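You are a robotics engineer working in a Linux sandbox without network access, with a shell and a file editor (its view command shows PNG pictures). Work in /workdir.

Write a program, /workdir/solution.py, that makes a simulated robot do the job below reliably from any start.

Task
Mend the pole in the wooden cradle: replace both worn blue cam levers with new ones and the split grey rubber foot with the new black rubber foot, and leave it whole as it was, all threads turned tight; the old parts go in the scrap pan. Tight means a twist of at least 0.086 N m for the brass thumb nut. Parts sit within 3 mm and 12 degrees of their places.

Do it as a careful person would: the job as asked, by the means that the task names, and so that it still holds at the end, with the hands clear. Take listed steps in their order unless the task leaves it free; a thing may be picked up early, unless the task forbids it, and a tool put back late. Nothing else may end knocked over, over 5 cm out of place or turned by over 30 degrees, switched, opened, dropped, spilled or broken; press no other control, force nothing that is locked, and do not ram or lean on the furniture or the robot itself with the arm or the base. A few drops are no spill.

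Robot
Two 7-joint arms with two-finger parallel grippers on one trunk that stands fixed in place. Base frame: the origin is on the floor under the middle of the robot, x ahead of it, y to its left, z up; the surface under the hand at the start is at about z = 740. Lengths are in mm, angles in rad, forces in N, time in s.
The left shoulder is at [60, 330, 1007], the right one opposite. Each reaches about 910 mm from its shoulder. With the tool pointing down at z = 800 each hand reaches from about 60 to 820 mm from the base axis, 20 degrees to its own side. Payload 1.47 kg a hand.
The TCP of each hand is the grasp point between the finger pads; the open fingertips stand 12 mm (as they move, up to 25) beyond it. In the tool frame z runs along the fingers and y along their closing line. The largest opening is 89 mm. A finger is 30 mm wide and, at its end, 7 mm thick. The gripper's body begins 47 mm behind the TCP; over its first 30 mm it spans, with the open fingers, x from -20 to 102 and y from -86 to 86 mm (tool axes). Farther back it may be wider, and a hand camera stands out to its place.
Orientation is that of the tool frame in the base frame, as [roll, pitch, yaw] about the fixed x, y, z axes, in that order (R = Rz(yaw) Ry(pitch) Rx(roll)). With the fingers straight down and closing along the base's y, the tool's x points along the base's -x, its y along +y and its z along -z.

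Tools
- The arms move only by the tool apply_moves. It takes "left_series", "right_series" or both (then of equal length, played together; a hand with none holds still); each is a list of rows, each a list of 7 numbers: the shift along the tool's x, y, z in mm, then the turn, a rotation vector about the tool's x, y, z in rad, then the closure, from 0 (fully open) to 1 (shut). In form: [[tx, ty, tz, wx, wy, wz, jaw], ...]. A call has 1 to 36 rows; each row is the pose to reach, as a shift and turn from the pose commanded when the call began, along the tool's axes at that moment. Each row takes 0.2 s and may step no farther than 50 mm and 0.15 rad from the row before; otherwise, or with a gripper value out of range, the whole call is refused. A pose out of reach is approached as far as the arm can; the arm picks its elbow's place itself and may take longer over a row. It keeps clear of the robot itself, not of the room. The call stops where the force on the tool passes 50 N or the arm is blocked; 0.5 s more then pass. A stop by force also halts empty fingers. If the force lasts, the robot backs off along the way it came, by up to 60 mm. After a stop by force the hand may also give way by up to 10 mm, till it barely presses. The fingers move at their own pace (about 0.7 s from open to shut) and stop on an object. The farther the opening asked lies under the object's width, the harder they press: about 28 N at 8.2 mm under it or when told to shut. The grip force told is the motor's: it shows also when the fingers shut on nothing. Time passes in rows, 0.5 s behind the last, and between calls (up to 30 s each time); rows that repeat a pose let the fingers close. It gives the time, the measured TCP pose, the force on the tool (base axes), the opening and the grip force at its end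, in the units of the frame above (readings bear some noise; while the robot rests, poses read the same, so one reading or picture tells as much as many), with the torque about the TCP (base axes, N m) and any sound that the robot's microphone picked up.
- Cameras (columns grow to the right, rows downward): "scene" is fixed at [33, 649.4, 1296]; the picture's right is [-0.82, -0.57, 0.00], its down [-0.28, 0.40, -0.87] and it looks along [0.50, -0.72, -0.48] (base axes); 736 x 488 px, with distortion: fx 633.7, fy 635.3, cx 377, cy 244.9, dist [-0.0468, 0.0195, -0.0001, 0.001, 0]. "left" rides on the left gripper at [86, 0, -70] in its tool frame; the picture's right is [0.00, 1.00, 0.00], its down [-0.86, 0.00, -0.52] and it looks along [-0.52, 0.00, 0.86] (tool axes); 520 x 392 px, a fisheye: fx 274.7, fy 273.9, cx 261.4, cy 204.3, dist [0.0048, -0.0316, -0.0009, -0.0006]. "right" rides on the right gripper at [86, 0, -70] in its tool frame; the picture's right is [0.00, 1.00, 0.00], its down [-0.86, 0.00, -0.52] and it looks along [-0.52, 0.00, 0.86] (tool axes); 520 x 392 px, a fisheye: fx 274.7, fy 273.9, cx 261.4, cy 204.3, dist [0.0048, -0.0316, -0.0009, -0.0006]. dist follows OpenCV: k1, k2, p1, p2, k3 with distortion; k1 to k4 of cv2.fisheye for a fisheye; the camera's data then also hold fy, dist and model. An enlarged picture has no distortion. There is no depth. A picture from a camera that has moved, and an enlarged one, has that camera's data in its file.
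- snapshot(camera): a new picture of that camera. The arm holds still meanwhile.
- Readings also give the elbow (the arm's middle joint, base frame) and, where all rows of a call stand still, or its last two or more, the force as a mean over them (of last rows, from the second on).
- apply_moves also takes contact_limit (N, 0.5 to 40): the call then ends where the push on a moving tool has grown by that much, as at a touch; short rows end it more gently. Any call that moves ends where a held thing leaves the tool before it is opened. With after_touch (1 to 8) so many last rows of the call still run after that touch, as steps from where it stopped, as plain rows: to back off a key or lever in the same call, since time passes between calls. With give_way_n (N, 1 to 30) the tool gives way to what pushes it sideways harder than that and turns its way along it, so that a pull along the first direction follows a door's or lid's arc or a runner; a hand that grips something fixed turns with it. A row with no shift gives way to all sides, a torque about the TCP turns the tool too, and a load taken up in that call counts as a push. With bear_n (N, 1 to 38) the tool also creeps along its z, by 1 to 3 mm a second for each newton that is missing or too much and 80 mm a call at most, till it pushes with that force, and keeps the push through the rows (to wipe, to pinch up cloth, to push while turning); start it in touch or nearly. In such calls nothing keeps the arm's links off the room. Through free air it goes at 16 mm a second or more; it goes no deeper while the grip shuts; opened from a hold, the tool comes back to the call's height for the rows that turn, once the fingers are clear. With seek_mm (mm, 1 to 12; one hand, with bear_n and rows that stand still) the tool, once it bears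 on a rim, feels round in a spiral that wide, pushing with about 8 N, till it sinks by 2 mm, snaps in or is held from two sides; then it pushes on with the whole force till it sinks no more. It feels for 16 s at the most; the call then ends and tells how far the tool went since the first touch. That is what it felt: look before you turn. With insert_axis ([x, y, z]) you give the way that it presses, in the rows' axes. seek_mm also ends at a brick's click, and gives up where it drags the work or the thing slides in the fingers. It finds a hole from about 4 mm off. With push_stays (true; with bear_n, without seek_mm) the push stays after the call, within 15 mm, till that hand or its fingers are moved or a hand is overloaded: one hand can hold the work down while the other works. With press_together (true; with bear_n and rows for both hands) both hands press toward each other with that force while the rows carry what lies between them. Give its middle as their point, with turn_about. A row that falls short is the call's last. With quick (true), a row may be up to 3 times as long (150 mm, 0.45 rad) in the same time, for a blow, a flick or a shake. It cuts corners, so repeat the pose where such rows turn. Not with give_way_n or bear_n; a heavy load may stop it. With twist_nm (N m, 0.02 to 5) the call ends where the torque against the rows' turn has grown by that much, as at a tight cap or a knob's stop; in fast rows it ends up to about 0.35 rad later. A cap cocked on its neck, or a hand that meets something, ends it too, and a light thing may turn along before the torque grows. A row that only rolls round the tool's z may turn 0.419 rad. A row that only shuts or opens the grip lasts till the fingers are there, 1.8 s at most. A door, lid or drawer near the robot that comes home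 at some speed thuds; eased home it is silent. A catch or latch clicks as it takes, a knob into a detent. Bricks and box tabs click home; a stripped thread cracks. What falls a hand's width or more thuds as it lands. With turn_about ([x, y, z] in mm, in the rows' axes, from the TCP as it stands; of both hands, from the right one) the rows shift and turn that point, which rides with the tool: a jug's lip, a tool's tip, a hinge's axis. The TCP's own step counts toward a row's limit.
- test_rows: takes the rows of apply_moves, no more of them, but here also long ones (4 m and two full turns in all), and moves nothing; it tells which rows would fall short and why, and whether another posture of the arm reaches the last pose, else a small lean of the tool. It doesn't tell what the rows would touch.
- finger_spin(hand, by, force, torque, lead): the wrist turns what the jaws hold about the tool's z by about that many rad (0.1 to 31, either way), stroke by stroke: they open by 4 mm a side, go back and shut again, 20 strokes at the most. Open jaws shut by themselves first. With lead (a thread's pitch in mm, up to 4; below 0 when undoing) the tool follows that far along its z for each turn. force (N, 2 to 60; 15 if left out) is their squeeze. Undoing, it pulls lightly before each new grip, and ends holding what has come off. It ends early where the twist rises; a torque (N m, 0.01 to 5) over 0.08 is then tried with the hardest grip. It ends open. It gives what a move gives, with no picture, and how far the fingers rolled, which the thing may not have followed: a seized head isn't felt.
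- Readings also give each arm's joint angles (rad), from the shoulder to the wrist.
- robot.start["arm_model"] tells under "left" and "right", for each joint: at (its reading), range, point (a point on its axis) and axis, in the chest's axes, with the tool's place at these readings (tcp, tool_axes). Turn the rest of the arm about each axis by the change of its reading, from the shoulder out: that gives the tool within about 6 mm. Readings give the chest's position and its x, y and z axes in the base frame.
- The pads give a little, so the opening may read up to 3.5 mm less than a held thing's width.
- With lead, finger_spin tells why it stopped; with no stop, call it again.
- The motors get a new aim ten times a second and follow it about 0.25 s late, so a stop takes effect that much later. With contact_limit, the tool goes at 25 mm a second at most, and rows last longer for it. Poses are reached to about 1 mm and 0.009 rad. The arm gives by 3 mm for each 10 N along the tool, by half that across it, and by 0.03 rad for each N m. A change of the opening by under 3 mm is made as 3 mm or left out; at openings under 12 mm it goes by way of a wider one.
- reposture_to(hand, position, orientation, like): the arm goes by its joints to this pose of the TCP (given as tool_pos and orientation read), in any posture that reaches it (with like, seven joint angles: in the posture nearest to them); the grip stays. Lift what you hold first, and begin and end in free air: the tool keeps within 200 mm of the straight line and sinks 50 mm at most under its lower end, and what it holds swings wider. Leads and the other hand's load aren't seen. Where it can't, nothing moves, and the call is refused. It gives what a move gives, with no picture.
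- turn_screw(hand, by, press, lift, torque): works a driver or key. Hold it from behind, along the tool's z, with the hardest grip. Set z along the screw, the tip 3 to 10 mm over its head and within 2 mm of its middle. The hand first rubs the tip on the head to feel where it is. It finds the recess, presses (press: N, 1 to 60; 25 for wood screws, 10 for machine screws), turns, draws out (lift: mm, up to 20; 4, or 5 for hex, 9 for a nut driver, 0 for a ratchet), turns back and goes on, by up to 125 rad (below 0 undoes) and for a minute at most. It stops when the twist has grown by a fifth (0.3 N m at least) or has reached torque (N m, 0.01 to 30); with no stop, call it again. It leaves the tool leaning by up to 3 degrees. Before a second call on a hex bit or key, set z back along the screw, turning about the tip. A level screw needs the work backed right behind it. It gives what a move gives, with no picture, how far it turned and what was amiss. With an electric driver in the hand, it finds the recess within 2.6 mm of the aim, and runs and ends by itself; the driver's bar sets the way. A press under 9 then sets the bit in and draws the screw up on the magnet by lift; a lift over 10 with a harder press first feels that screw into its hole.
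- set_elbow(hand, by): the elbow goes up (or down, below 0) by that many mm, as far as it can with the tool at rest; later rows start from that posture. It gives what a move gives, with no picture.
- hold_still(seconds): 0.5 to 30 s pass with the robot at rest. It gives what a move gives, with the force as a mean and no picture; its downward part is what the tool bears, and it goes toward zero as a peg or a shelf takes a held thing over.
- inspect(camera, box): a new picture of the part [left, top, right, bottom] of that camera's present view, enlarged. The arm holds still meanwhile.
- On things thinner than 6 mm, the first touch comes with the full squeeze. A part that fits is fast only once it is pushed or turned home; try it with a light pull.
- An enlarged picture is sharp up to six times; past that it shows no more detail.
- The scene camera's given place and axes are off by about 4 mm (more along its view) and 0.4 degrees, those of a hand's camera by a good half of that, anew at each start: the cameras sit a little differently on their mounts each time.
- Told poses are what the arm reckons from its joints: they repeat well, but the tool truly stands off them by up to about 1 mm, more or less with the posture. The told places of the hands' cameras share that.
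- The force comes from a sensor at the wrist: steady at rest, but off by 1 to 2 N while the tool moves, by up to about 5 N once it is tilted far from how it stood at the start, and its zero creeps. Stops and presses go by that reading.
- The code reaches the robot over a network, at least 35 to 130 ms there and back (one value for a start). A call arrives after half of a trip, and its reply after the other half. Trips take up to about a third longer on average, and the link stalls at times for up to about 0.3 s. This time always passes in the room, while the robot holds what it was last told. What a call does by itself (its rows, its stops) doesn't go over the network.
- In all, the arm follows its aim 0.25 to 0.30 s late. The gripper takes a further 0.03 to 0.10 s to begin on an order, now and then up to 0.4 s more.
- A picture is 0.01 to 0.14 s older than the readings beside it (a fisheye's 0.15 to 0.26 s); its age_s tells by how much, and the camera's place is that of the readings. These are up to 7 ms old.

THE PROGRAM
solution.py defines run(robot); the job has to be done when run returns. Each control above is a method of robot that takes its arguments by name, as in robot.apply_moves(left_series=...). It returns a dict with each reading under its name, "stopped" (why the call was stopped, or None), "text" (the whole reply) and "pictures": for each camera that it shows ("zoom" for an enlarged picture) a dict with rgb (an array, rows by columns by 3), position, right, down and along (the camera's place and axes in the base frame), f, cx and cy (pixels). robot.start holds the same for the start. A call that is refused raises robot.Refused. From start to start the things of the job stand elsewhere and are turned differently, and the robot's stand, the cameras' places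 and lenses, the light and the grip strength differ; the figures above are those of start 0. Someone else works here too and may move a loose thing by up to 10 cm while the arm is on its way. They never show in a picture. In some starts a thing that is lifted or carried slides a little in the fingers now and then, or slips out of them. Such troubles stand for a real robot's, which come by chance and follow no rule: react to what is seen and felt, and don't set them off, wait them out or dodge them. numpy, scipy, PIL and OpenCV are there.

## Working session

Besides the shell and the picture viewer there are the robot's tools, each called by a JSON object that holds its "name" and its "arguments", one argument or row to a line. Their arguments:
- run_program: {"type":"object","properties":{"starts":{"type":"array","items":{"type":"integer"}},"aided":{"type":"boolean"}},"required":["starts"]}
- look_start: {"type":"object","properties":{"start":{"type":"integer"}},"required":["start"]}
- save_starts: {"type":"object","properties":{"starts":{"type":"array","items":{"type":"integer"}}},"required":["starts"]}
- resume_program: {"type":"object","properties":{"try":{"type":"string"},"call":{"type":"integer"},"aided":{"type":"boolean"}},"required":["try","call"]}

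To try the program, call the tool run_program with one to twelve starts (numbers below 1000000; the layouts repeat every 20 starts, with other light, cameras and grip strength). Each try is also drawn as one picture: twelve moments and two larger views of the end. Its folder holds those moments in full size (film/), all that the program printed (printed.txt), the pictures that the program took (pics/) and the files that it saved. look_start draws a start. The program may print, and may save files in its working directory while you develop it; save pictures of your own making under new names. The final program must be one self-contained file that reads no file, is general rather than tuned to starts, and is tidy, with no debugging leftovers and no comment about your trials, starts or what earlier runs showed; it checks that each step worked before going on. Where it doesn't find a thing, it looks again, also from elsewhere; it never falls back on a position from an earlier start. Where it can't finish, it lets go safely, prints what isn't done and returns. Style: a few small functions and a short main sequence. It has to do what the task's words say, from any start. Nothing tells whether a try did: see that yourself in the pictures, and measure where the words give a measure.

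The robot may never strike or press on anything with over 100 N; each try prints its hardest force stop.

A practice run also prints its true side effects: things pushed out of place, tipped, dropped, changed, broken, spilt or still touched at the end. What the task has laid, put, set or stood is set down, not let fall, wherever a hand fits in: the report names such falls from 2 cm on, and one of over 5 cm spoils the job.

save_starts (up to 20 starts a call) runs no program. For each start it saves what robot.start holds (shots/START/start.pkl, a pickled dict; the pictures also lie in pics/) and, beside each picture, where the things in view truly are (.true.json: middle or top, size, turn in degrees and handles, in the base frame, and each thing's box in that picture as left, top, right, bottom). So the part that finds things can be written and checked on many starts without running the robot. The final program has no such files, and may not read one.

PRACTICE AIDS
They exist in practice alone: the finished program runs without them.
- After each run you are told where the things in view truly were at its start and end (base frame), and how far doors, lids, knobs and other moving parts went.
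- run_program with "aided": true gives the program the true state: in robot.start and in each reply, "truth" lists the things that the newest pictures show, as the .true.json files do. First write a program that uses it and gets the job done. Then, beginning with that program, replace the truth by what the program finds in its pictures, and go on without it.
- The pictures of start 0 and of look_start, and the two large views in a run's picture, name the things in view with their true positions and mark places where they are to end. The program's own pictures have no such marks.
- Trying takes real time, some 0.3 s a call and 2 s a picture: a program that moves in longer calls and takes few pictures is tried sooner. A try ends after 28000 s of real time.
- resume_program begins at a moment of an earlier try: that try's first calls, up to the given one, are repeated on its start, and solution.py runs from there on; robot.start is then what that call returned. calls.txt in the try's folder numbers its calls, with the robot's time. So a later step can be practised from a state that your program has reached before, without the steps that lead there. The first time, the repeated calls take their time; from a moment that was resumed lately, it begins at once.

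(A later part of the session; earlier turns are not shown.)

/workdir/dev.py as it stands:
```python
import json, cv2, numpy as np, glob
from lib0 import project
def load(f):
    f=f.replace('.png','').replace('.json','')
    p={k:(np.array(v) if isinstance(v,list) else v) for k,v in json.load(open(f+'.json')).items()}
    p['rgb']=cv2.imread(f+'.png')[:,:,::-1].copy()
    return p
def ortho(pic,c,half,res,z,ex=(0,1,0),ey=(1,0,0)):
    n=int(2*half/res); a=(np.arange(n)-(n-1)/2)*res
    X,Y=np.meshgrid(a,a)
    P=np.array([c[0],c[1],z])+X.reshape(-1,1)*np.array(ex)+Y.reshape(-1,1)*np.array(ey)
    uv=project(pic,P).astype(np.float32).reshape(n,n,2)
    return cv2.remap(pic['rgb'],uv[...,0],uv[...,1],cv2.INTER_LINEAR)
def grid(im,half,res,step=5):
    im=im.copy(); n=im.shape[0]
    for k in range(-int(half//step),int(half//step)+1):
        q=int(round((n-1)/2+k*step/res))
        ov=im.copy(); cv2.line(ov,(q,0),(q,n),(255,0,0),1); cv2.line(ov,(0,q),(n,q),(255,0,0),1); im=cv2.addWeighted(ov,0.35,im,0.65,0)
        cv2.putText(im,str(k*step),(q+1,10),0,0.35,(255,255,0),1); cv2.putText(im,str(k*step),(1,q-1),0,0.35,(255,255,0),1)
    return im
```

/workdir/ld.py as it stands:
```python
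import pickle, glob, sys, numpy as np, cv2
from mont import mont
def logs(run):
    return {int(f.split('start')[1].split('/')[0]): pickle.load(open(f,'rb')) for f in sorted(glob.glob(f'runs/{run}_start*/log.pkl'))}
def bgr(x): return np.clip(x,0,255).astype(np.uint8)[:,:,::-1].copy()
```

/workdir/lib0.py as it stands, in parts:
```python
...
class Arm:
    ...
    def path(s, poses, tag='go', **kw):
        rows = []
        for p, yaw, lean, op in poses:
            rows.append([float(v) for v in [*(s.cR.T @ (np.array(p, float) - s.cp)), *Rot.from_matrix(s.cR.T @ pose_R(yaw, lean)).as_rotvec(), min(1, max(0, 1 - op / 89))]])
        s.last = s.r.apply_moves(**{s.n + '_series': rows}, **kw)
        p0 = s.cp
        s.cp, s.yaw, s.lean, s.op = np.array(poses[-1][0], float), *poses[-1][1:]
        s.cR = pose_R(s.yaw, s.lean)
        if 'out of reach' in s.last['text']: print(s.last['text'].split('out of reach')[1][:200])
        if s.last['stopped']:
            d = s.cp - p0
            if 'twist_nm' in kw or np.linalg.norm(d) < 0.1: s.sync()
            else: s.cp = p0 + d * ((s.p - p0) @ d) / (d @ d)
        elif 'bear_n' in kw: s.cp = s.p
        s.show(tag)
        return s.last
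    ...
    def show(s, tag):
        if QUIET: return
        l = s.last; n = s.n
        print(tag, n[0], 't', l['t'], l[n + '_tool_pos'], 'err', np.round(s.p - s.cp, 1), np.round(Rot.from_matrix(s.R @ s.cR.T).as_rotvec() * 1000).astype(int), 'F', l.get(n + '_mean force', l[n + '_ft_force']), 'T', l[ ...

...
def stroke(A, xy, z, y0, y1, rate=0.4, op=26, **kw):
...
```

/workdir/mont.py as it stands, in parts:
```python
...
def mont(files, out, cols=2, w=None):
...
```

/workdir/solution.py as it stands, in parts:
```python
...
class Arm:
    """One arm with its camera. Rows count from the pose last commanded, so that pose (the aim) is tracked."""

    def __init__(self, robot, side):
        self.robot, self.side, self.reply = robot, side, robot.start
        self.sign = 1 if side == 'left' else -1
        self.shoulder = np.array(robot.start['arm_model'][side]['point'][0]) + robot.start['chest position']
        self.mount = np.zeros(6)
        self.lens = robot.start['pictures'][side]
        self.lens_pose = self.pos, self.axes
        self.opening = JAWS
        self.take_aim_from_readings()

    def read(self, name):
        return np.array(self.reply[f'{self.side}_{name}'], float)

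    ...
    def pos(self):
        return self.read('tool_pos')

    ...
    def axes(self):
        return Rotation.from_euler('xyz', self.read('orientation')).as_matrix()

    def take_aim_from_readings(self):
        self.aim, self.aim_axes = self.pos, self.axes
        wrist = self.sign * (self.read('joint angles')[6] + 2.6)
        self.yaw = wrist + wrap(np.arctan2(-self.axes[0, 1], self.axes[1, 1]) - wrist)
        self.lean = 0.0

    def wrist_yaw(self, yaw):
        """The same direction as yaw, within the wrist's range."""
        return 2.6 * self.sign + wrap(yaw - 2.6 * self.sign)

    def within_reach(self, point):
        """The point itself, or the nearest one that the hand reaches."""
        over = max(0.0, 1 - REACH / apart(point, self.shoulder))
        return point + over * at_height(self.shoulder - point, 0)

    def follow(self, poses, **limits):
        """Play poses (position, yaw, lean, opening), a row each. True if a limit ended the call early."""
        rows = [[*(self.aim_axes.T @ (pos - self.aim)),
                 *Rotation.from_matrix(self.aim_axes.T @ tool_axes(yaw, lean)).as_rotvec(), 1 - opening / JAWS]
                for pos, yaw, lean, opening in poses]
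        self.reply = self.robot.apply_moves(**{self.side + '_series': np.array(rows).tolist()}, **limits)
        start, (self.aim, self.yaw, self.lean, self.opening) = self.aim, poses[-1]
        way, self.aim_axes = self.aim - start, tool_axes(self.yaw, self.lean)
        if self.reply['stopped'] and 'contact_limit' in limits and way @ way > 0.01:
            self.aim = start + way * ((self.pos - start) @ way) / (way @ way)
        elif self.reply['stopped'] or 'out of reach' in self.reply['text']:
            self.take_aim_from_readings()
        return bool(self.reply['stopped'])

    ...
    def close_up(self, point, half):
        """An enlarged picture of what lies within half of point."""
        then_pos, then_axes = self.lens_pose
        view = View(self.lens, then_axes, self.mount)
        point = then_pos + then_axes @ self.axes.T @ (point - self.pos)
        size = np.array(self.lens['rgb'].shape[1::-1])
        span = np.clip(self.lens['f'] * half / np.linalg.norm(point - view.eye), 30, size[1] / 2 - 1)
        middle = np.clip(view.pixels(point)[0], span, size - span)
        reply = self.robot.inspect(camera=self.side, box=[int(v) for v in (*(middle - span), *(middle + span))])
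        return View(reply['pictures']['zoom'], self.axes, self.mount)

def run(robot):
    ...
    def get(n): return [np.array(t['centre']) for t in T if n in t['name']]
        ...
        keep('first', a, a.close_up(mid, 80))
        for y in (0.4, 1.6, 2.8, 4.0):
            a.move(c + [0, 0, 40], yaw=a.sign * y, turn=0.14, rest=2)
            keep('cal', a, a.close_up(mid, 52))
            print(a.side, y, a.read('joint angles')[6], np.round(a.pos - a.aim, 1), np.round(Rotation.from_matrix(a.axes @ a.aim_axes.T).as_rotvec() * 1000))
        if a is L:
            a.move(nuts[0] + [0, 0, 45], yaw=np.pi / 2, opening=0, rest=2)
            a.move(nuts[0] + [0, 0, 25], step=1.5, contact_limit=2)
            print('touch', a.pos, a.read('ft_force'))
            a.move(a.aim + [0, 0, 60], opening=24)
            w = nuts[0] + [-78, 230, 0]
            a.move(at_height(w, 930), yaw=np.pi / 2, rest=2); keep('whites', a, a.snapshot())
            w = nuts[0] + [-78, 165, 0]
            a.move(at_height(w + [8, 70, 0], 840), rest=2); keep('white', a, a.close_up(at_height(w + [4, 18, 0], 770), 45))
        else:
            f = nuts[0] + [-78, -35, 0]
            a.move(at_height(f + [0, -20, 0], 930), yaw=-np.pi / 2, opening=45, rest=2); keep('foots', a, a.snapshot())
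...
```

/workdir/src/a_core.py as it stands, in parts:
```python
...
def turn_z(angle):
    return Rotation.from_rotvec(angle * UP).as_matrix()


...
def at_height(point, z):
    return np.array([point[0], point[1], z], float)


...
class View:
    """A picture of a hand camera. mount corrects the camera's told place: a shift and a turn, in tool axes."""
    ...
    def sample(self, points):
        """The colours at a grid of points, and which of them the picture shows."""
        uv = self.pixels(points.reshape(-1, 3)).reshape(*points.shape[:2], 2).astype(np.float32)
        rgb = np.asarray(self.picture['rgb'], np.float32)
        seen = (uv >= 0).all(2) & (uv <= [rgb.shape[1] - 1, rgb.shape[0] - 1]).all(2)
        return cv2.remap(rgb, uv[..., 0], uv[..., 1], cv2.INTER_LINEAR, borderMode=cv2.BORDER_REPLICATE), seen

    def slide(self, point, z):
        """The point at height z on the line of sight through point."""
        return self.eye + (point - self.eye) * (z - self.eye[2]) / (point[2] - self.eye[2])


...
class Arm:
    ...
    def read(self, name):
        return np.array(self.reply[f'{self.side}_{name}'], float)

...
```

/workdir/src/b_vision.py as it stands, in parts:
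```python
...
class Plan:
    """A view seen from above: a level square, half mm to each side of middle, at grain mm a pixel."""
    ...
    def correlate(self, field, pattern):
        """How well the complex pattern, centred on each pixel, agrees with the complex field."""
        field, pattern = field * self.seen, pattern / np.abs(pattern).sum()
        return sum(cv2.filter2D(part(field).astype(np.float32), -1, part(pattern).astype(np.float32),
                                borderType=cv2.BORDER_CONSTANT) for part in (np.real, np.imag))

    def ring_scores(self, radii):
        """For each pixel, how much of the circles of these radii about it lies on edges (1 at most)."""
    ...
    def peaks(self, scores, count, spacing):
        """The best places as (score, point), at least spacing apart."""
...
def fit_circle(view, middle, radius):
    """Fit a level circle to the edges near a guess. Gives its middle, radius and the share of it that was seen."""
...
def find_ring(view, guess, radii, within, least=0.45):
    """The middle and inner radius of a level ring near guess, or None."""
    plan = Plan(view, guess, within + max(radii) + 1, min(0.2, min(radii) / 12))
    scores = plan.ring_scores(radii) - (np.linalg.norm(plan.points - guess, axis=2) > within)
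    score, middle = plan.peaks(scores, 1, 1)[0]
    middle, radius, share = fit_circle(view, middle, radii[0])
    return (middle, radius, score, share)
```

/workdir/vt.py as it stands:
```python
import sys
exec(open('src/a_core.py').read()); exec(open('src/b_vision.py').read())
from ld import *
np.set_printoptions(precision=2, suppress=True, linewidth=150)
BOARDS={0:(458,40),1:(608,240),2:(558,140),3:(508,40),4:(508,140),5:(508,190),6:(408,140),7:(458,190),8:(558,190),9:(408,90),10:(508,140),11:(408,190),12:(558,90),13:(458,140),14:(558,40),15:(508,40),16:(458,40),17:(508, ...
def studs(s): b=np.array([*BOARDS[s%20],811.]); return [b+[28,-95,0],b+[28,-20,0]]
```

```bash
cd /workdir; python3 - <<'EOF'
exec(open('vt.py').read())
from dev import grid
G=logs('013'); M=pickle.load(open('tmp/mounts013.pkl','rb'))
rr=[];ims=[]
for s,l in G.items():
  N=studs(s)
  for e in l:
    v=View(e[4],e[3],M[s,e[1]])
    if e[0]=='cal':
        for n in N:
            m,r,sc,sh=find_ring(v,n,(2.73,7.3),4); m2,r2,sh2=fit_circle(v,m,7.3); rr.append((r,sc,sh,r2,sh2,np.linalg.norm(m2-m)))
    if e[0]=='white':
        m,r,sc,sh=find_ring(v,at_height(N[0]+[-78,165,0],770),(2.9,7.5),6); m2,r2,sh2=fit_circle(v,m,7.5)
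        print(s,m-N[0],round(r,2),round(sc,2),round(sh,2),round(r2,2),round(sh2,2),m2-m,(v.eye-m))
        if s in(1,7):
            for z in (770,779):
                p=Plan(v,at_height(m+[0,20,0],z),30,0.12); ims.append(grid(bgr(v.sample(p.points)[0]*1.3),30,0.12))
    if e[0]=='foot' and s in (1,7):
        p=Plan(v,at_height(N[0]+[-78,-35,0],766.5),30,0.12); ims.append(grid(bgr(v.sample(p.points)[0]*1.3),30,0.12)); print(v.eye-N[0]-[-78,-35,0])
rr=np.array(rr); print(rr.mean(0),rr.std(0),rr.min(0),rr[:,0].std())
mont(ims,'tmp/m1.jpg',3,501)
EOF
```

```text
1 [-77.89 164.63 -41.  ] 2.91 0.86 0.86 7.86 0.77 [ 0.03 -0.04  0.  ] [  5.64 -14.66 135.89]
[-0.35 40.26 99.95]
19 [-78.62 165.51 -41.  ] 2.88 0.87 0.9 7.94 0.74 [ 0.04 -0.04  0.  ] [  8.51 -12.85 137.71]
2 [-78.37 164.51 -41.  ] 2.93 0.81 0.94 7.84 0.81 [ 0.02 -0.05  0.  ] [  7.62 -18.72 144.72]
6 [-78.34 164.43 -41.  ] 2.93 0.83 0.84 7.92 0.76 [ 0.03 -0.02  0.  ] [  6.23 -16.83 141.96]
7 [-79.42 164.28 -41.  ] 2.94 0.81 0.84 7.94 0.72 [ 0.02 -0.05  0.  ] [  7.49 -17.77 143.14]
[ 0.01 32.93 94.45]
8 [-77.13 164.95 -41.  ] 2.91 0.85 0.81 7.86 0.72 [ 0.01 -0.03  0.  ] [  5.13 -14.03 136.24]
[2.73 0.8  0.84 7.59 0.74 0.07] [0.05 0.07 0.06 0.09 0.13 0.06] [2.56 0.56 0.68 7.4  0.49 0.  ] 0.054500790177584975
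```

View /workdir/tmp/m1.jpg

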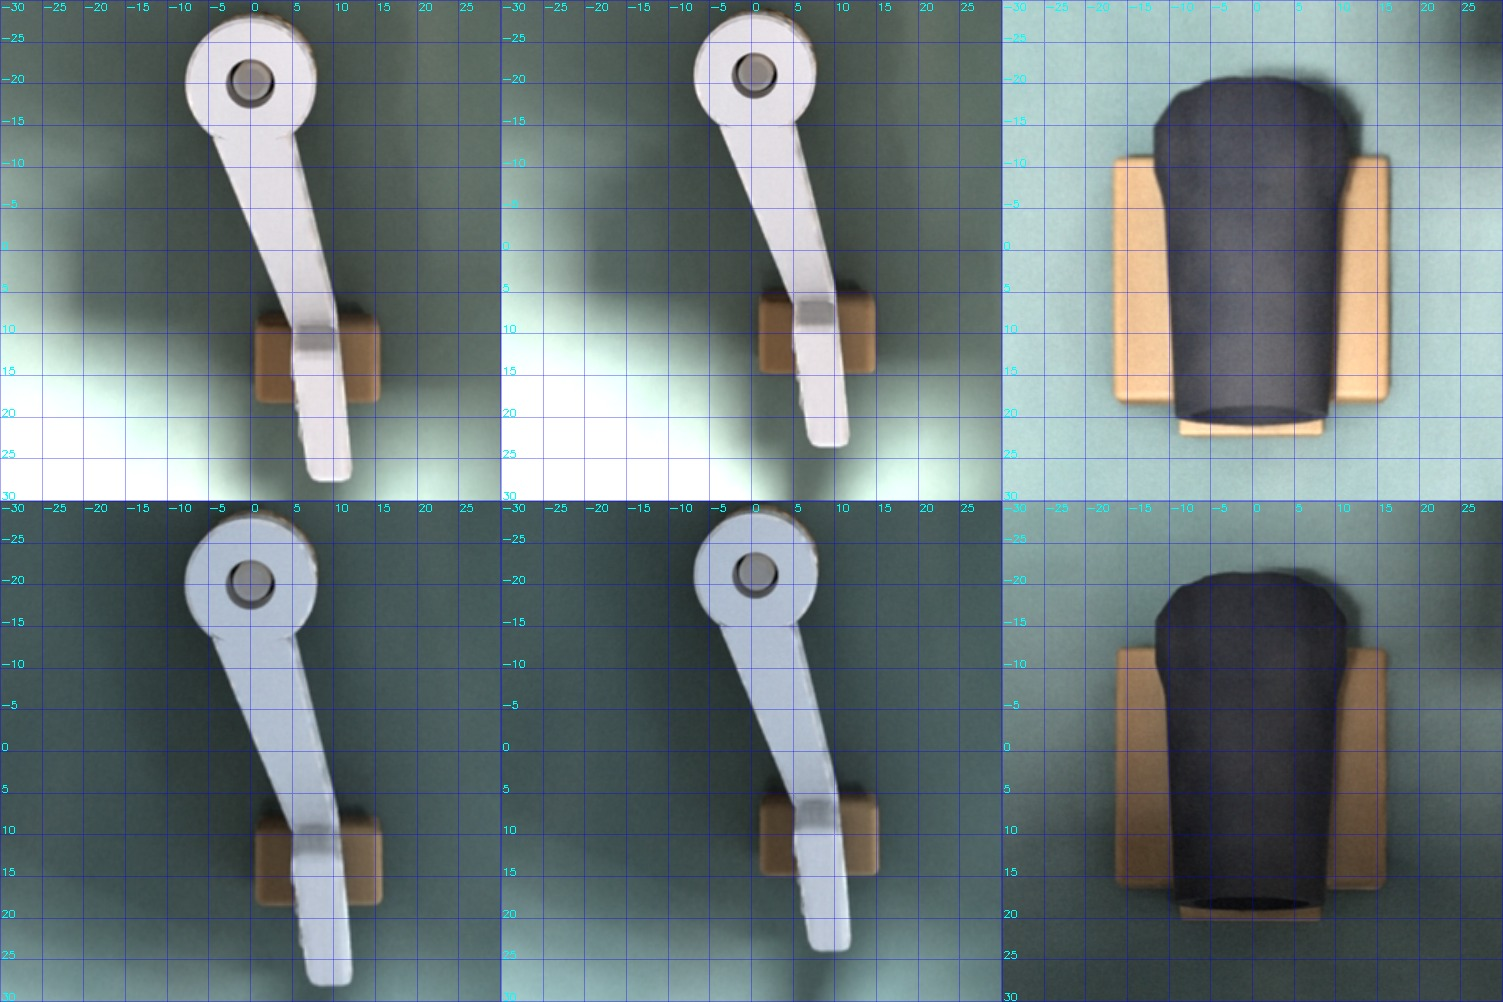

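```bash
cd /workdir; cat > src/b2_shapes.py <<'EOF'


def prism(corners, low, high):
    return np.array([(x, y, z) for x, y in corners for z in (low, high)], float)


def turned(*sections):
    """A body turned about its z axis, from its (z, radius) sections."""
    angles = np.linspace(0, 2 * np.pi, 32, endpoint=False)
    return np.array([(r * np.cos(a), r * np.sin(a), z) for z, r in sections for a in angles])


class Shape:
    """A thing's convex pieces, and the mix of log red, green and blue in which it stands out from the board."""

    def __init__(self, name, pieces, contrast):
        self.name, self.pieces, self.contrast = name, pieces, np.array(contrast, np.float32)
        self.corners = np.vstack(pieces)
        self.radius = np.linalg.norm(self.corners, axis=1).max()

    def outline(self, view, origin, axes, grain):
        """Its silhouette in a plan about its origin."""
        half = int(1.4 * self.radius / grain) + 3
        mask = np.zeros((2 * half + 1,) * 2, np.uint8)
        for piece in self.pieces:
            flat = np.array([view.slide(p, origin[2]) - origin for p in origin + piece @ axes.T])[:, :2]
            cv2.fillConvexPoly(mask, cv2.convexHull(np.int32((flat / grain + half) * 16)), 255, cv2.LINE_AA, 4)
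        return cv2.GaussianBlur(cv2.erode(mask, np.ones((2, 2))).astype(np.float32) / 2 + mask / 2, (0, 0), 0.7)


def match(view, shape, guess, attitudes, within, grain):
    """The best fit of the shape near guess, over the attitudes: (score, origin, axes)."""
    plan = Plan(view, guess, within + 1.4 * shape.radius, grain)
    slopes = plan.slopes(plan.level @ shape.contrast)
    field = slopes / np.hypot(np.abs(slopes), 0.04)
    outside = np.linalg.norm(plan.points - guess, axis=2) > within
    fits = [(*plan.peaks(plan.correlate(field, plan.slopes(shape.outline(view, guess, axes, grain))) - outside, 1, 1)[0], axes)
            for axes in attitudes]
    return max(fits, key=lambda fit: fit[0])


LEVER = [turned((-4.5, 7.8), (4.5, 7.8)), prism([(-4.9, 5.8), (4.1, 6.8), (6.9, 30), (2.1, 30)], -4, 4),
         prism([(1.8, 29.9), (7, 29.9), (7, 44.2), (1.8, 44.2)], -4.5, 13.5)]
FOOT = [piece[:, [0, 2, 1]] for piece in (turned((18, 8.9), (-7, 10.3)), turned((-7, 10.3), (-11, 11.5), (-15, 11.2), (-18, 8)))]
NEW_LEVER = Shape('new lever', LEVER, [1, 0, 0])
OLD_LEVER = Shape('old lever', LEVER, [-1, 0, 1])
NEW_FOOT = Shape('new foot', FOOT, [0, -1, 0])
NUT = Shape('nut', [turned((-6, 7.7), (6, 7.7))], [1, 0, -1])
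PAN = Shape('scrap pan', [turned((-36, 56), (0, 64))], [0, -1, 0])
EOF
sed -i "s#exec(open('src/b_vision.py').read())#exec(open('src/b_vision.py').read()); exec(open('src/b2_shapes.py').read())#" vt.py
python3 - <<'EOF'
exec(open('vt.py').read())
import time,re
G=logs('013'); M=pickle.load(open('tmp/mounts013.pkl','rb'))
PANS={1:(611,-141),2:(557,-313),6:(289,-175),7:(344,-126),8:(486,-157),19:(395,-148)}
ALL=[turn_z(a) for a in np.radians(np.arange(0,360,6))]
def yaw(R): return round(np.degrees(np.arctan2(R[1,0],R[0,0])),1)
for s,l in G.items():
  N=studs(s); out=[]
  for e in l:
    v=View(e[4],e[3],M[s,e[1]]); t=time.time()
    if e[0]=='whites':
        T=at_height(N[0]+[-78,165,0],765.5); sc,p,R=match(v,NEW_LEVER,T+[20,-50,0],ALL,110,1.0); out.append(('W',round(sc,2),(p-T)[:2].round(1),yaw(R)))
        sc,p,R=match(v,NEW_LEVER,T+[60,40,0],ALL,55,1.0); out.append(('fake',round(sc,2)))
    if e[0]=='white':
        T=at_height(N[0]+[-78,165,0],765.5); sc,p,R=match(v,NEW_LEVER,T,[turn_z(a) for a in np.radians(np.arange(-18,6,1))],5,0.25); out.append(('w',round(sc,2),(p-T)[:2].round(1),yaw(R)))
    if e[0]=='foots':
        T=at_height(N[0]+[-78,-35,0],766.5); sc,p,R=match(v,NEW_FOOT,T+[20,-20,0],ALL,110,1.0); out.append(('F',round(sc,2),(p-T)[:2].round(1),yaw(R)))
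    if e[0]=='foot':
        T=at_height(N[0]+[-78,-35,0],766.5); sc,p,R=match(v,NEW_FOOT,T,[turn_z(a) for a in np.radians(np.arange(-12,12,1.5))],5,0.25); out.append(('f',round(sc,2),(p-T)[:2].round(1),yaw(R)))
        sc,p,R=match(v,NEW_FOOT,T,[turn_z(a+np.pi) for a in np.radians(np.arange(-12,12,1.5))],5,0.25); out.append(('flip',round(sc,2)))
    if e[0]=='pan':
        T=np.array([*PANS[s],791.]); sc,p,R=match(v,PAN,at_height(N[0]+[-60,-285,0],791),[np.eye(3)],180,2.0); out.append(('P',round(sc,2),(p-T)[:2].round(1)))
        pl=Plan(v,at_height(N[0]+[-60,-285,0],791),250,2.0); pk=pl.peaks(pl.ring_scores([63]),2,40); out.append(('ring',round(pk[0][0],2),(pk[0][1]-T)[:2].round(1),round(pk[1][0],2)))
  print(s,*[' '.join(map(str,o))+' |' for o in out])
EOF
```

```text
1 W 0.82 [1. 1.] -6.0 | fake 0.68 | w 0.91 [-0.2 -0.2] -7.0 | F 0.93 [-1.  1.] 0.0 | f 0.71 [0. 1.] 0.0 | flip 0.51 | P 0.87 [-3.  5.] | ring 0.97 [-1.  3.] 0.34 |
19 W 0.87 [0. 2.] -6.0 | fake 0.71 | w 0.91 [-1.   0.8] -7.0 | F 0.7 [-1.  0.] 0.0 | f 0.87 [-1.8 -0.2] 0.0 | flip 0.57 | P 0.79 [ 1. -4.] | ring 0.94 [-1.  0.] 0.3 |
2 W 0.85 [-1.  0.] -6.0 | fake 0.72 | w 0.9 [-0.5 -0.5] -6.0 | F 0.93 [1. 0.] 0.0 | f 0.81 [1. 0.] 0.0 | flip 0.54 | P 0.75 [-1. 11.] | ring 0.77 [1. 9.] 0.34 |
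6 W 0.87 [1. 0.] -6.0 | fake 0.7 | w 0.9 [-0.8 -0.2] -7.0 | F 0.92 [1. 0.] 0.0 | f 0.88 [ 1.2 -0.2] 0.0 | flip 0.56 | P 0.8 [ 9. -5.] | ring 0.82 [ 7. -5.] 0.33 |
7 W 0.86 [-1. -1.] -6.0 | fake 0.71 | w 0.9 [-1.8 -0.5] -7.0 | F 0.88 [0. 0.] 0.0 | f 0.87 [-0.2 -0.2] 0.0 | flip 0.56 | P 0.72 [ 8. -6.] | ring 0.73 [10.  0.] 0.33 |
8 W 0.83 [1. 1.] -6.0 | fake 0.68 | w 0.9 [0.8 0. ] -6.0 | F 0.92 [-1.  2.] 0.0 | f 0.89 [-0.5  0.8] 0.0 | flip 0.58 | P 0.83 [ 2. -3.] | ring 0.92 [0. 1.] 0.33 |
```

```bash
cd /workdir; python3 - <<'EOF'
exec(open('vt.py').read())
from dev import load
def blue(plan):
    l=plan.level
    return ((l[...,2]-l[...,0]>0.5)&(l[...,2]-l[...,1]>0.25)&plan.seen).astype(np.float32)
for s in range(20):
    st=pickle.load(open(f'shots/{s}/start.pkl','rb')); N=studs(s); o=[]
    for side in('left','right'):
        v=View(st['pictures'][side],np.eye(3),np.zeros(6)); pl=Plan(v,np.array([500,80,800.]),400,2)
        b=blue(pl); d=cv2.boxFilter(b,-1,(65,65),normalize=False)*4
        pk=pl.peaks(d,2,140); near=b*(np.linalg.norm(pl.points-pk[0][1],axis=2)<100)
        c=(pl.points*near[...,None]).sum((0,1))/max(near.sum(),1)
        o+=[int(pk[0][0]),int(pk[1][0]),(c-N[0])[:2].round()]
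    print(s,*o)
ims=[]
mount=np.array([-3,0,0,0,0,0.])*0
for f,y in [('005_start0/pics/183',20),('005_start0/pics/186',20),('005_start0/pics/204',20),('005_start0/pics/215',20),('009_start0/pics/172',20),('009_start0/pics/198',-55),('009_start0/pics/245',20),('009_start0/pics/266',-55),('010_start0/pics/240',20),('010_start0/pics/244',20)]:
    v=View(load('runs/'+f+'_zoom'),np.eye(3),mount); g=np.array([486,y,807.])
    m,r,sc,sh=find_ring(v,g,(1.5,),6); print(f,m-g,round(r,2),round(sc,2),round(sh,2),(v.eye-g).round())
    p=Plan(v,m,6,0.05); ims.append(grid_:=bgr(v.sample(p.points)[0])); cv2.circle(ims[-1],(120,120),int(r/0.05),(0,0,255),1)
mont(ims,'tmp/m1.jpg',5,241)
EOF
```

```text
0 1084 476 [-2. 59.] 352 200 [ 8. 68.]
1 1024 396 [ 2. 56.] 648 496 [ 2. 95.]
2 708 368 [ 2. 66.] 660 376 [ 1. 70.]
3 1324 532 [-0. 61.] 468 212 [ 0. 70.]
4 1380 644 [ 3. 64.] 680 380 [ 1. 68.]
5 1228 584 [-2. 61.] 572 340 [ 5. 70.]
6 1012 496 [ 4. 60.] 512 300 [ 6. 72.]
7 1256 592 [ 5. 60.] 560 264 [ 6. 71.]
8 1780 676 [ 4. 56.] 656 348 [ 2. 67.]
9 672 348 [ 4. 66.] 484 332 [ 5. 84.]
10 1324 592 [ 3. 64.] 604 308 [-1. 68.]
11 968 472 [ 5. 62.] 476 280 [10. 70.]
12 536 312 [ 4. 70.] 652 396 [ 1. 70.]
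13 960 492 [ 6. 69.] 564 360 [ 9. 83.]
14 1652 664 [ 0. 62.] 1040 516 [-0. 66.]
15 1496 608 [ 4. 56.] 900 424 [-1. 66.]
16 780 416 [ 2. 67.] 192 160 [ 8. 93.]
17 732 364 [ 1. 68.] 400 236 [ 1. 71.]
18 1192 500 [ 1. 58.] 396 216 [10. 78.]
19 1104 500 [ 1. 60.] 504 288 [ 6. 72.]
005_start0/pics/183 [ 0.24 -3.32  0.  ] 1.49 0.96 1.0 [  9. -50. 134.]
005_start0/pics/186 [-0.34 -3.39  0.  ] 1.49 0.94 1.0 [  6. -50.  86.]
005_start0/pics/204 [-0.22 -4.95  0.  ] 1.48 0.97 1.0 [  7. -51. 133.]
005_start0/pics/215 [-0.61 -1.    0.  ] 1.53 0.71 0.87 [-87.  -2. 104.]
009_start0/pics/172 [-0.18 -2.87  0.  ] 1.49 0.96 1.0 [  9. -49. 133.]
009_start0/pics/198 [ 0.42 -2.82  0.  ] 1.5 0.97 1.0 [  9. -50. 132.]
009_start0/pics/245 [-0.41 -3.27  0.  ] 1.48 0.94 1.0 [ 10. -50. 146.]
009_start0/pics/266 [-0.21 -3.33  0.  ] 1.47 0.97 1.0 [ 10. -49. 146.]
010_start0/pics/240 [-0.33 -3.2   0.  ] 1.5 0.91 0.99 [ -1. -50.  87.]
010_start0/pics/244 [-0.08 -2.98  0.  ] 1.49 0.95 1.0 [ -1. -50. 127.]
```

View /workdir/tmp/m1.jpg

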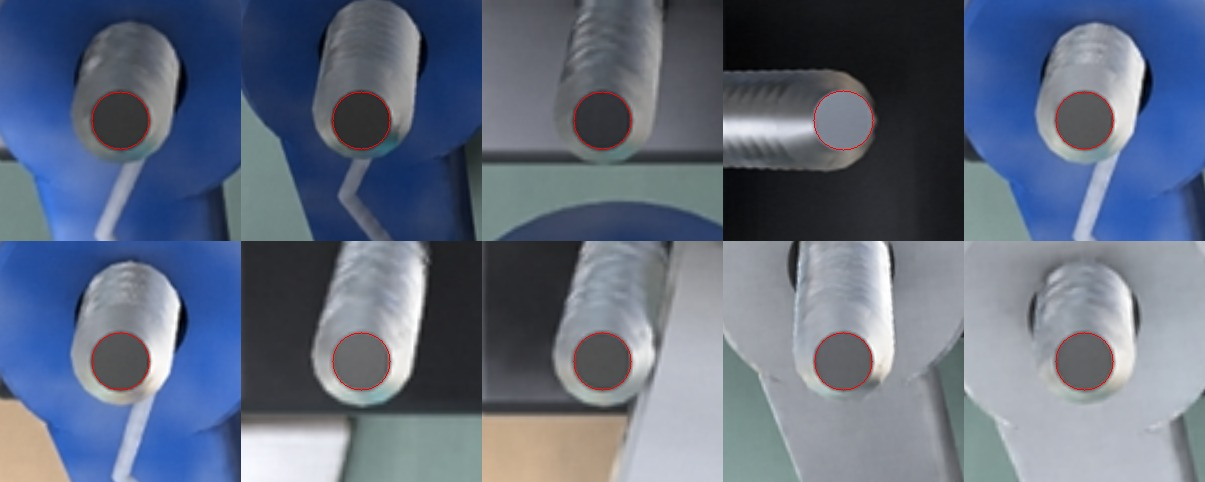

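```bash
cd /workdir/src; cat > a_core.py <<'EOF'
"""Mend the hire pole: two new cam levers and a new rubber foot, the old parts into the scrap pan.

Lengths are in mm, angles in rad, forces in N. The hand cameras find everything. They are first
calibrated on the two brass nuts, since a stud leaves only about 1 mm of play.
"""
import cv2
import numpy as np
from scipy.optimize import least_squares
from scipy.spatial.transform import Rotation

UP = np.array([0.0, 0.0, 1.0])

# The robot.
JAWS = 89.0                 # largest opening
FINGERTIP = 25.2            # fingertips beyond the TCP, at narrow openings
CAMERA = (86.0, 70.0)       # a hand camera, beside and above the TCP
REACH = 690.0               # from the shoulder, seen from above, with the tool pointing down
POSTURE = [0.4, -0.75, -0.2, 2.55, -0.15, 1.3, -1.3]
TABLE = 740.0

# The pole. Places count from the top of the tight nut nearest the foot: across, toward the handle, up.
STUD_SPACING = 75.0
BOARD, LUG, STUD_TOP = -56.0, -21.0, -4.0
TUBE_GRIP, FOOT_SEAT = (22.0, 210.0, -24.0), (22.0, -129.0, -24.0)
LEVER_PEGS, FOOT_REST, PAN_SIDE = [(-78.0, 165.0, -45.5), (-78.0, 265.0, -45.5)], (-78.0, -35.0, -44.5), (-60.0, -285.0, -20.0)
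LEVER_SHUT, LEVER_SAG = -0.105, 0.19     # a lever's turn against the pole, and its droop without a nut
PADDLE = np.array([4.35, 37.0, 0.0])     # from the lever's eye
NUT_RING, LEVER_RING, STUD_RING = (2.73, 7.5), (2.9, 7.7), (1.5,)
PITCH, THREAD = 0.8, 5.0
TIGHT = 0.086                            # N m
STROKE = (0.3, 2.8)                      # the left hand's yaws between which it turns a nut


class Trouble(Exception):
    """A step did not work and cannot be put right."""


class Slipped(Exception):
    """The carried thing has left the fingers."""


# ---------------------------------------------------------------- geometry

def turn(axis, angle):
    return Rotation.from_euler(axis, angle).as_matrix()


def tool_axes(yaw, lean=0.0):
    """Fingers down, turned by yaw about the vertical and leaned about their closing line."""
    return turn('z', yaw) @ np.diag([-1.0, 1.0, -1.0]) @ turn('y', lean)


def wrap(angle):
    return (angle + np.pi) % (2 * np.pi) - np.pi


def bearing(direction):
    return float(np.arctan2(direction[1], direction[0]))


def at_height(point, z):
    return np.array([point[0], point[1], z], float)


def apart(a, b):
    """The distance between two points, seen from above."""
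    return float(np.hypot(a[0] - b[0], a[1] - b[1]))


class Pole:
    """The pole's frame, from the tops of its two nuts."""

    def __init__(self, nuts):
        self.origin, self.heading = nuts[0], bearing(nuts[1] - nuts[0])
        self.axes = turn('z', self.heading - np.pi / 2)

    def at(self, across, along, up):
        return self.origin + self.axes @ [across, along, up]

    def local(self, points):
        return (points - self.origin) @ self.axes

    def stud(self, index, up=0.0):
        return self.at(0, index * STUD_SPACING, up)


class View:
    """A picture of a hand camera. mount corrects the camera's told place: a shift and a turn, in tool axes."""

    def __init__(self, picture, tool, mount):
        self.picture, self.tool = picture, tool
        self.eye = np.array(picture['position'], float) + tool @ mount[:3]
        self.axes = (tool @ Rotation.from_rotvec(mount[3:]).as_matrix() @ tool.T
                     @ np.column_stack([picture['right'], picture['down'], picture['along']]))

    def pixels(self, points):
        pic = self.picture
        local = (np.atleast_2d(points) - self.eye) @ self.axes
        xy = local[:, :2] / np.maximum(local[:, 2:], 1e-3)
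        if pic.get('model') == 'fisheye':
            radius = np.linalg.norm(xy, axis=1, keepdims=True) + 1e-12
            angle = np.minimum(np.arctan(radius), 1.3)
            xy = xy / radius * angle * np.polyval([*pic['dist'][::-1], 1], angle ** 2)
        return xy * [pic['f'], pic.get('fy', pic['f'])] + [pic['cx'], pic['cy']]

    def sample(self, points):
        """The colours at a grid of points, and which of them the picture shows."""
        uv = self.pixels(points.reshape(-1, 3)).reshape(*points.shape[:2], 2).astype(np.float32)
        rgb = np.asarray(self.picture['rgb'], np.float32)
        seen = (uv >= 0).all(2) & (uv <= [rgb.shape[1] - 1, rgb.shape[0] - 1]).all(2)
        return cv2.remap(rgb, uv[..., 0], uv[..., 1], cv2.INTER_LINEAR, borderMode=cv2.BORDER_REPLICATE), seen

    def slide(self, points, z):
        """The points at height z on the lines of sight through these points."""
        return self.eye + (points - self.eye) * (z - self.eye[2]) / (points[..., 2:] - self.eye[2])


def crossing(sightings):
    """Where the lines of sight through (view, point) pairs meet."""
    rays = [(point - view.eye) / np.linalg.norm(point - view.eye) for view, point in sightings]
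    across = [np.eye(3) - np.outer(ray, ray) for ray in rays]
    return np.linalg.solve(sum(across), sum(a @ view.eye for a, (view, _) in zip(across, sightings)))
EOF
cat > b_vision.py <<'EOF'


# ---------------------------------------------------------------- finding things in pictures

def slopes(image):
    """The image's gradient, as complex numbers."""
    down, right = np.gradient(image, axis=(0, 1))
    return right + 1j * down


class Plan:
    """A view seen from above: a level square, half mm to each side of middle, at grain mm a pixel."""

    def __init__(self, view, middle, half, grain):
        ticks = np.arange(-round(half / grain), round(half / grain) + 1) * grain
        self.grain = grain
        self.points = middle + np.dstack([*np.meshgrid(ticks, ticks), np.zeros((len(ticks),) * 2)])
        self.distance = np.linalg.norm(self.points - middle, axis=2)
        rgb, self.seen = view.sample(self.points)
        self.level = np.log(cv2.GaussianBlur(rgb, (0, 0), 1.0) + 12)

    def blue(self):
        red, green, blue = self.level.transpose(2, 0, 1)
        return (blue - red > 0.5) & (blue - green > 0.25) & self.seen

    def correlate(self, field, pattern):
        """How well the complex pattern, centred on each pixel, agrees with the complex field (1 at most)."""
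        field, pattern = field * self.seen, pattern / np.abs(pattern).sum()
        return sum(cv2.filter2D(part(field).astype(np.float32), -1, part(pattern).astype(np.float32),
                                borderType=cv2.BORDER_CONSTANT) for part in (np.real, np.imag))

    def ring_scores(self, radii):
        """For each pixel, how much of the circles of these radii about it lies on edges."""
        slope = slopes(self.level)
        field = (slope ** 2).sum(2) / ((np.abs(slope) ** 2).sum(2) + 0.035 ** 2)
        ticks = np.arange(-int(max(radii) / self.grain) - 2, int(max(radii) / self.grain) + 3)
        offset = ticks + 1j * ticks[:, None]
        weight = sum(np.maximum(0, 1 - np.abs(np.abs(offset) - r / self.grain)) / r for r in radii)
        return self.correlate(field, weight * np.exp(2j * np.angle(offset)))

    def peaks(self, scores, count=1, spacing=1.0):
        """The best places as (score, point), at least spacing apart."""
        scores, found = scores.astype(np.float32), []
        for _ in range(count):
            row, column = np.unravel_index(scores.argmax(), scores.shape)
            found.append((float(scores[row, column]), self.points[row, column]))
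            cv2.circle(scores, (int(column), int(row)), int(spacing / self.grain), -1.0, -1)
        return found


def fit_circle(view, middle, radius):
    """Fit a level circle to the edges near a guess. Gives its middle and the share of it that was seen."""
    angles = np.linspace(0, 2 * np.pi, 90, endpoint=False)
    rays = np.column_stack([np.cos(angles), np.sin(angles), np.zeros(90)])
    model = rays + UP
    for width in (0.6, 0.35):
        ticks = radius + np.linspace(-width, width, 41)
        rgb, seen = view.sample(middle + rays[:, None] * ticks[:, None])
        steep = np.linalg.norm(np.gradient(cv2.GaussianBlur(np.sqrt(rgb + 12), (9, 1), 0), axis=1), axis=2)
        crest = np.maximum(steep - 0.7 * steep.max(1, keepdims=True), 1e-9)
        edge = crest @ ticks / crest.sum(1)
        good = seen.all(1) & (np.abs(steep.argmax(1) - 20) < 18)
        if good.sum() < 20:
            return middle, 0.0
        fit = least_squares(lambda p: (model @ p - edge)[good], [0, 0, radius], loss='cauchy', f_scale=0.04).x
        middle, radius = middle + at_height(fit, 0), fit[2]
    return middle, float(np.mean(good & (np.abs(model @ fit - edge) < 0.1)))


def find_ring(view, guess, radii, within):
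    """The middle of a level ring near guess, at the height of guess, or None."""
    plan = Plan(view, guess, within + max(radii) + 1, min(0.2, min(radii) / 12))
    score, middle = plan.peaks(plan.ring_scores(radii) - (plan.distance > within))[0]
    middle, share = fit_circle(view, middle, radii[0])
    log('ring', radii[0], 'score', score, 'share', share, 'off', middle - guess)
    return middle if score > 0.4 and share > 0.5 else None


def prism(corners, low, high):
    return np.array([(x, y, z) for x, y in corners for z in (low, high)], float)


def lathe(*sections):
    """A body turned about its z axis, from its (z, radius) sections."""
    angles = np.linspace(0, 2 * np.pi, 32, endpoint=False)
    return np.array([(r * np.cos(a), r * np.sin(a), z) for z, r in sections for a in angles])


class Shape:
    """A part's convex pieces, and the mix of log red, green and blue in which it stands out from the board."""

    def __init__(self, pieces, contrast):
        self.pieces, self.contrast = pieces, np.array(contrast, np.float32)
        self.radius = 1.4 * np.linalg.norm(np.vstack(pieces), axis=1).max()

    def outline(self, view, origin, axes, grain):
        """Its silhouette in a plan about its origin."""
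        half = int(self.radius / grain) + 3
        mask = np.zeros((8 * half + 4,) * 2, np.uint8)
        for piece in self.pieces:
            flat = (view.slide(origin + piece @ axes.T, origin[2]) - origin)[:, :2]
            cv2.fillConvexPoly(mask, cv2.convexHull(np.int32(4 * (flat / grain + half) + 2)), 255)
        mask = cv2.resize(mask, None, fx=0.25, fy=0.25, interpolation=cv2.INTER_AREA)
        return cv2.GaussianBlur(mask.astype(np.float32), (0, 0), 0.7)

    def match(self, view, guess, attitudes, within, grain, allowed=None):
        """Its best fit near guess, over the attitudes, as (score, origin, axes)."""
        plan = Plan(view, guess, within + self.radius, grain)
        slope = slopes(plan.level @ self.contrast)
        field = slope / np.hypot(np.abs(slope), 0.04)
        barred = (plan.distance > within) | (~allowed(plan.points) if allowed else False)
        fits = [(*plan.peaks(plan.correlate(field, slopes(self.outline(view, guess, axes, grain))) - barred)[0], axes)
                for axes in attitudes]
        return max(fits, key=lambda fit: fit[0])

    def refine(self, view, origin, axes):
        return self.match(view, origin, [turn('z', a) @ axes for a in np.linspace(-0.1, 0.1, 11)], 2.5, 0.3)


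LEVER = [lathe((-4.5, 7.8), (4.5, 7.8)), prism([(-4.9, 5.8), (4.1, 6.8), (6.9, 30), (2.1, 30)], -4, 4),
         prism([(1.8, 29.9), (7, 29.9), (7, 44.2), (1.8, 44.2)], -4.5, 13.5)]
FOOT = [piece[:, [0, 2, 1]] for piece in (lathe((18, 8.9), (-7, 10.3)), lathe((-7, 10.3), (-11, 11.5), (-15, 11.2), (-18, 8)))]
NEW_LEVER, OLD_LEVER = Shape(LEVER, [1, 0, 0]), Shape(LEVER, [-1, 0, 1])
NEW_FOOT, NUT = Shape(FOOT, [0, -1, 0]), Shape([lathe((-6, 7.7), (6, 7.7))], [1, 0, -1])
EOF
cat > c_arm.py <<'EOF'


# ---------------------------------------------------------------- arms

class Arm:
    """One arm with its camera. Rows count from the pose last commanded, so that pose (the aim) is tracked."""

    def __init__(self, robot, side):
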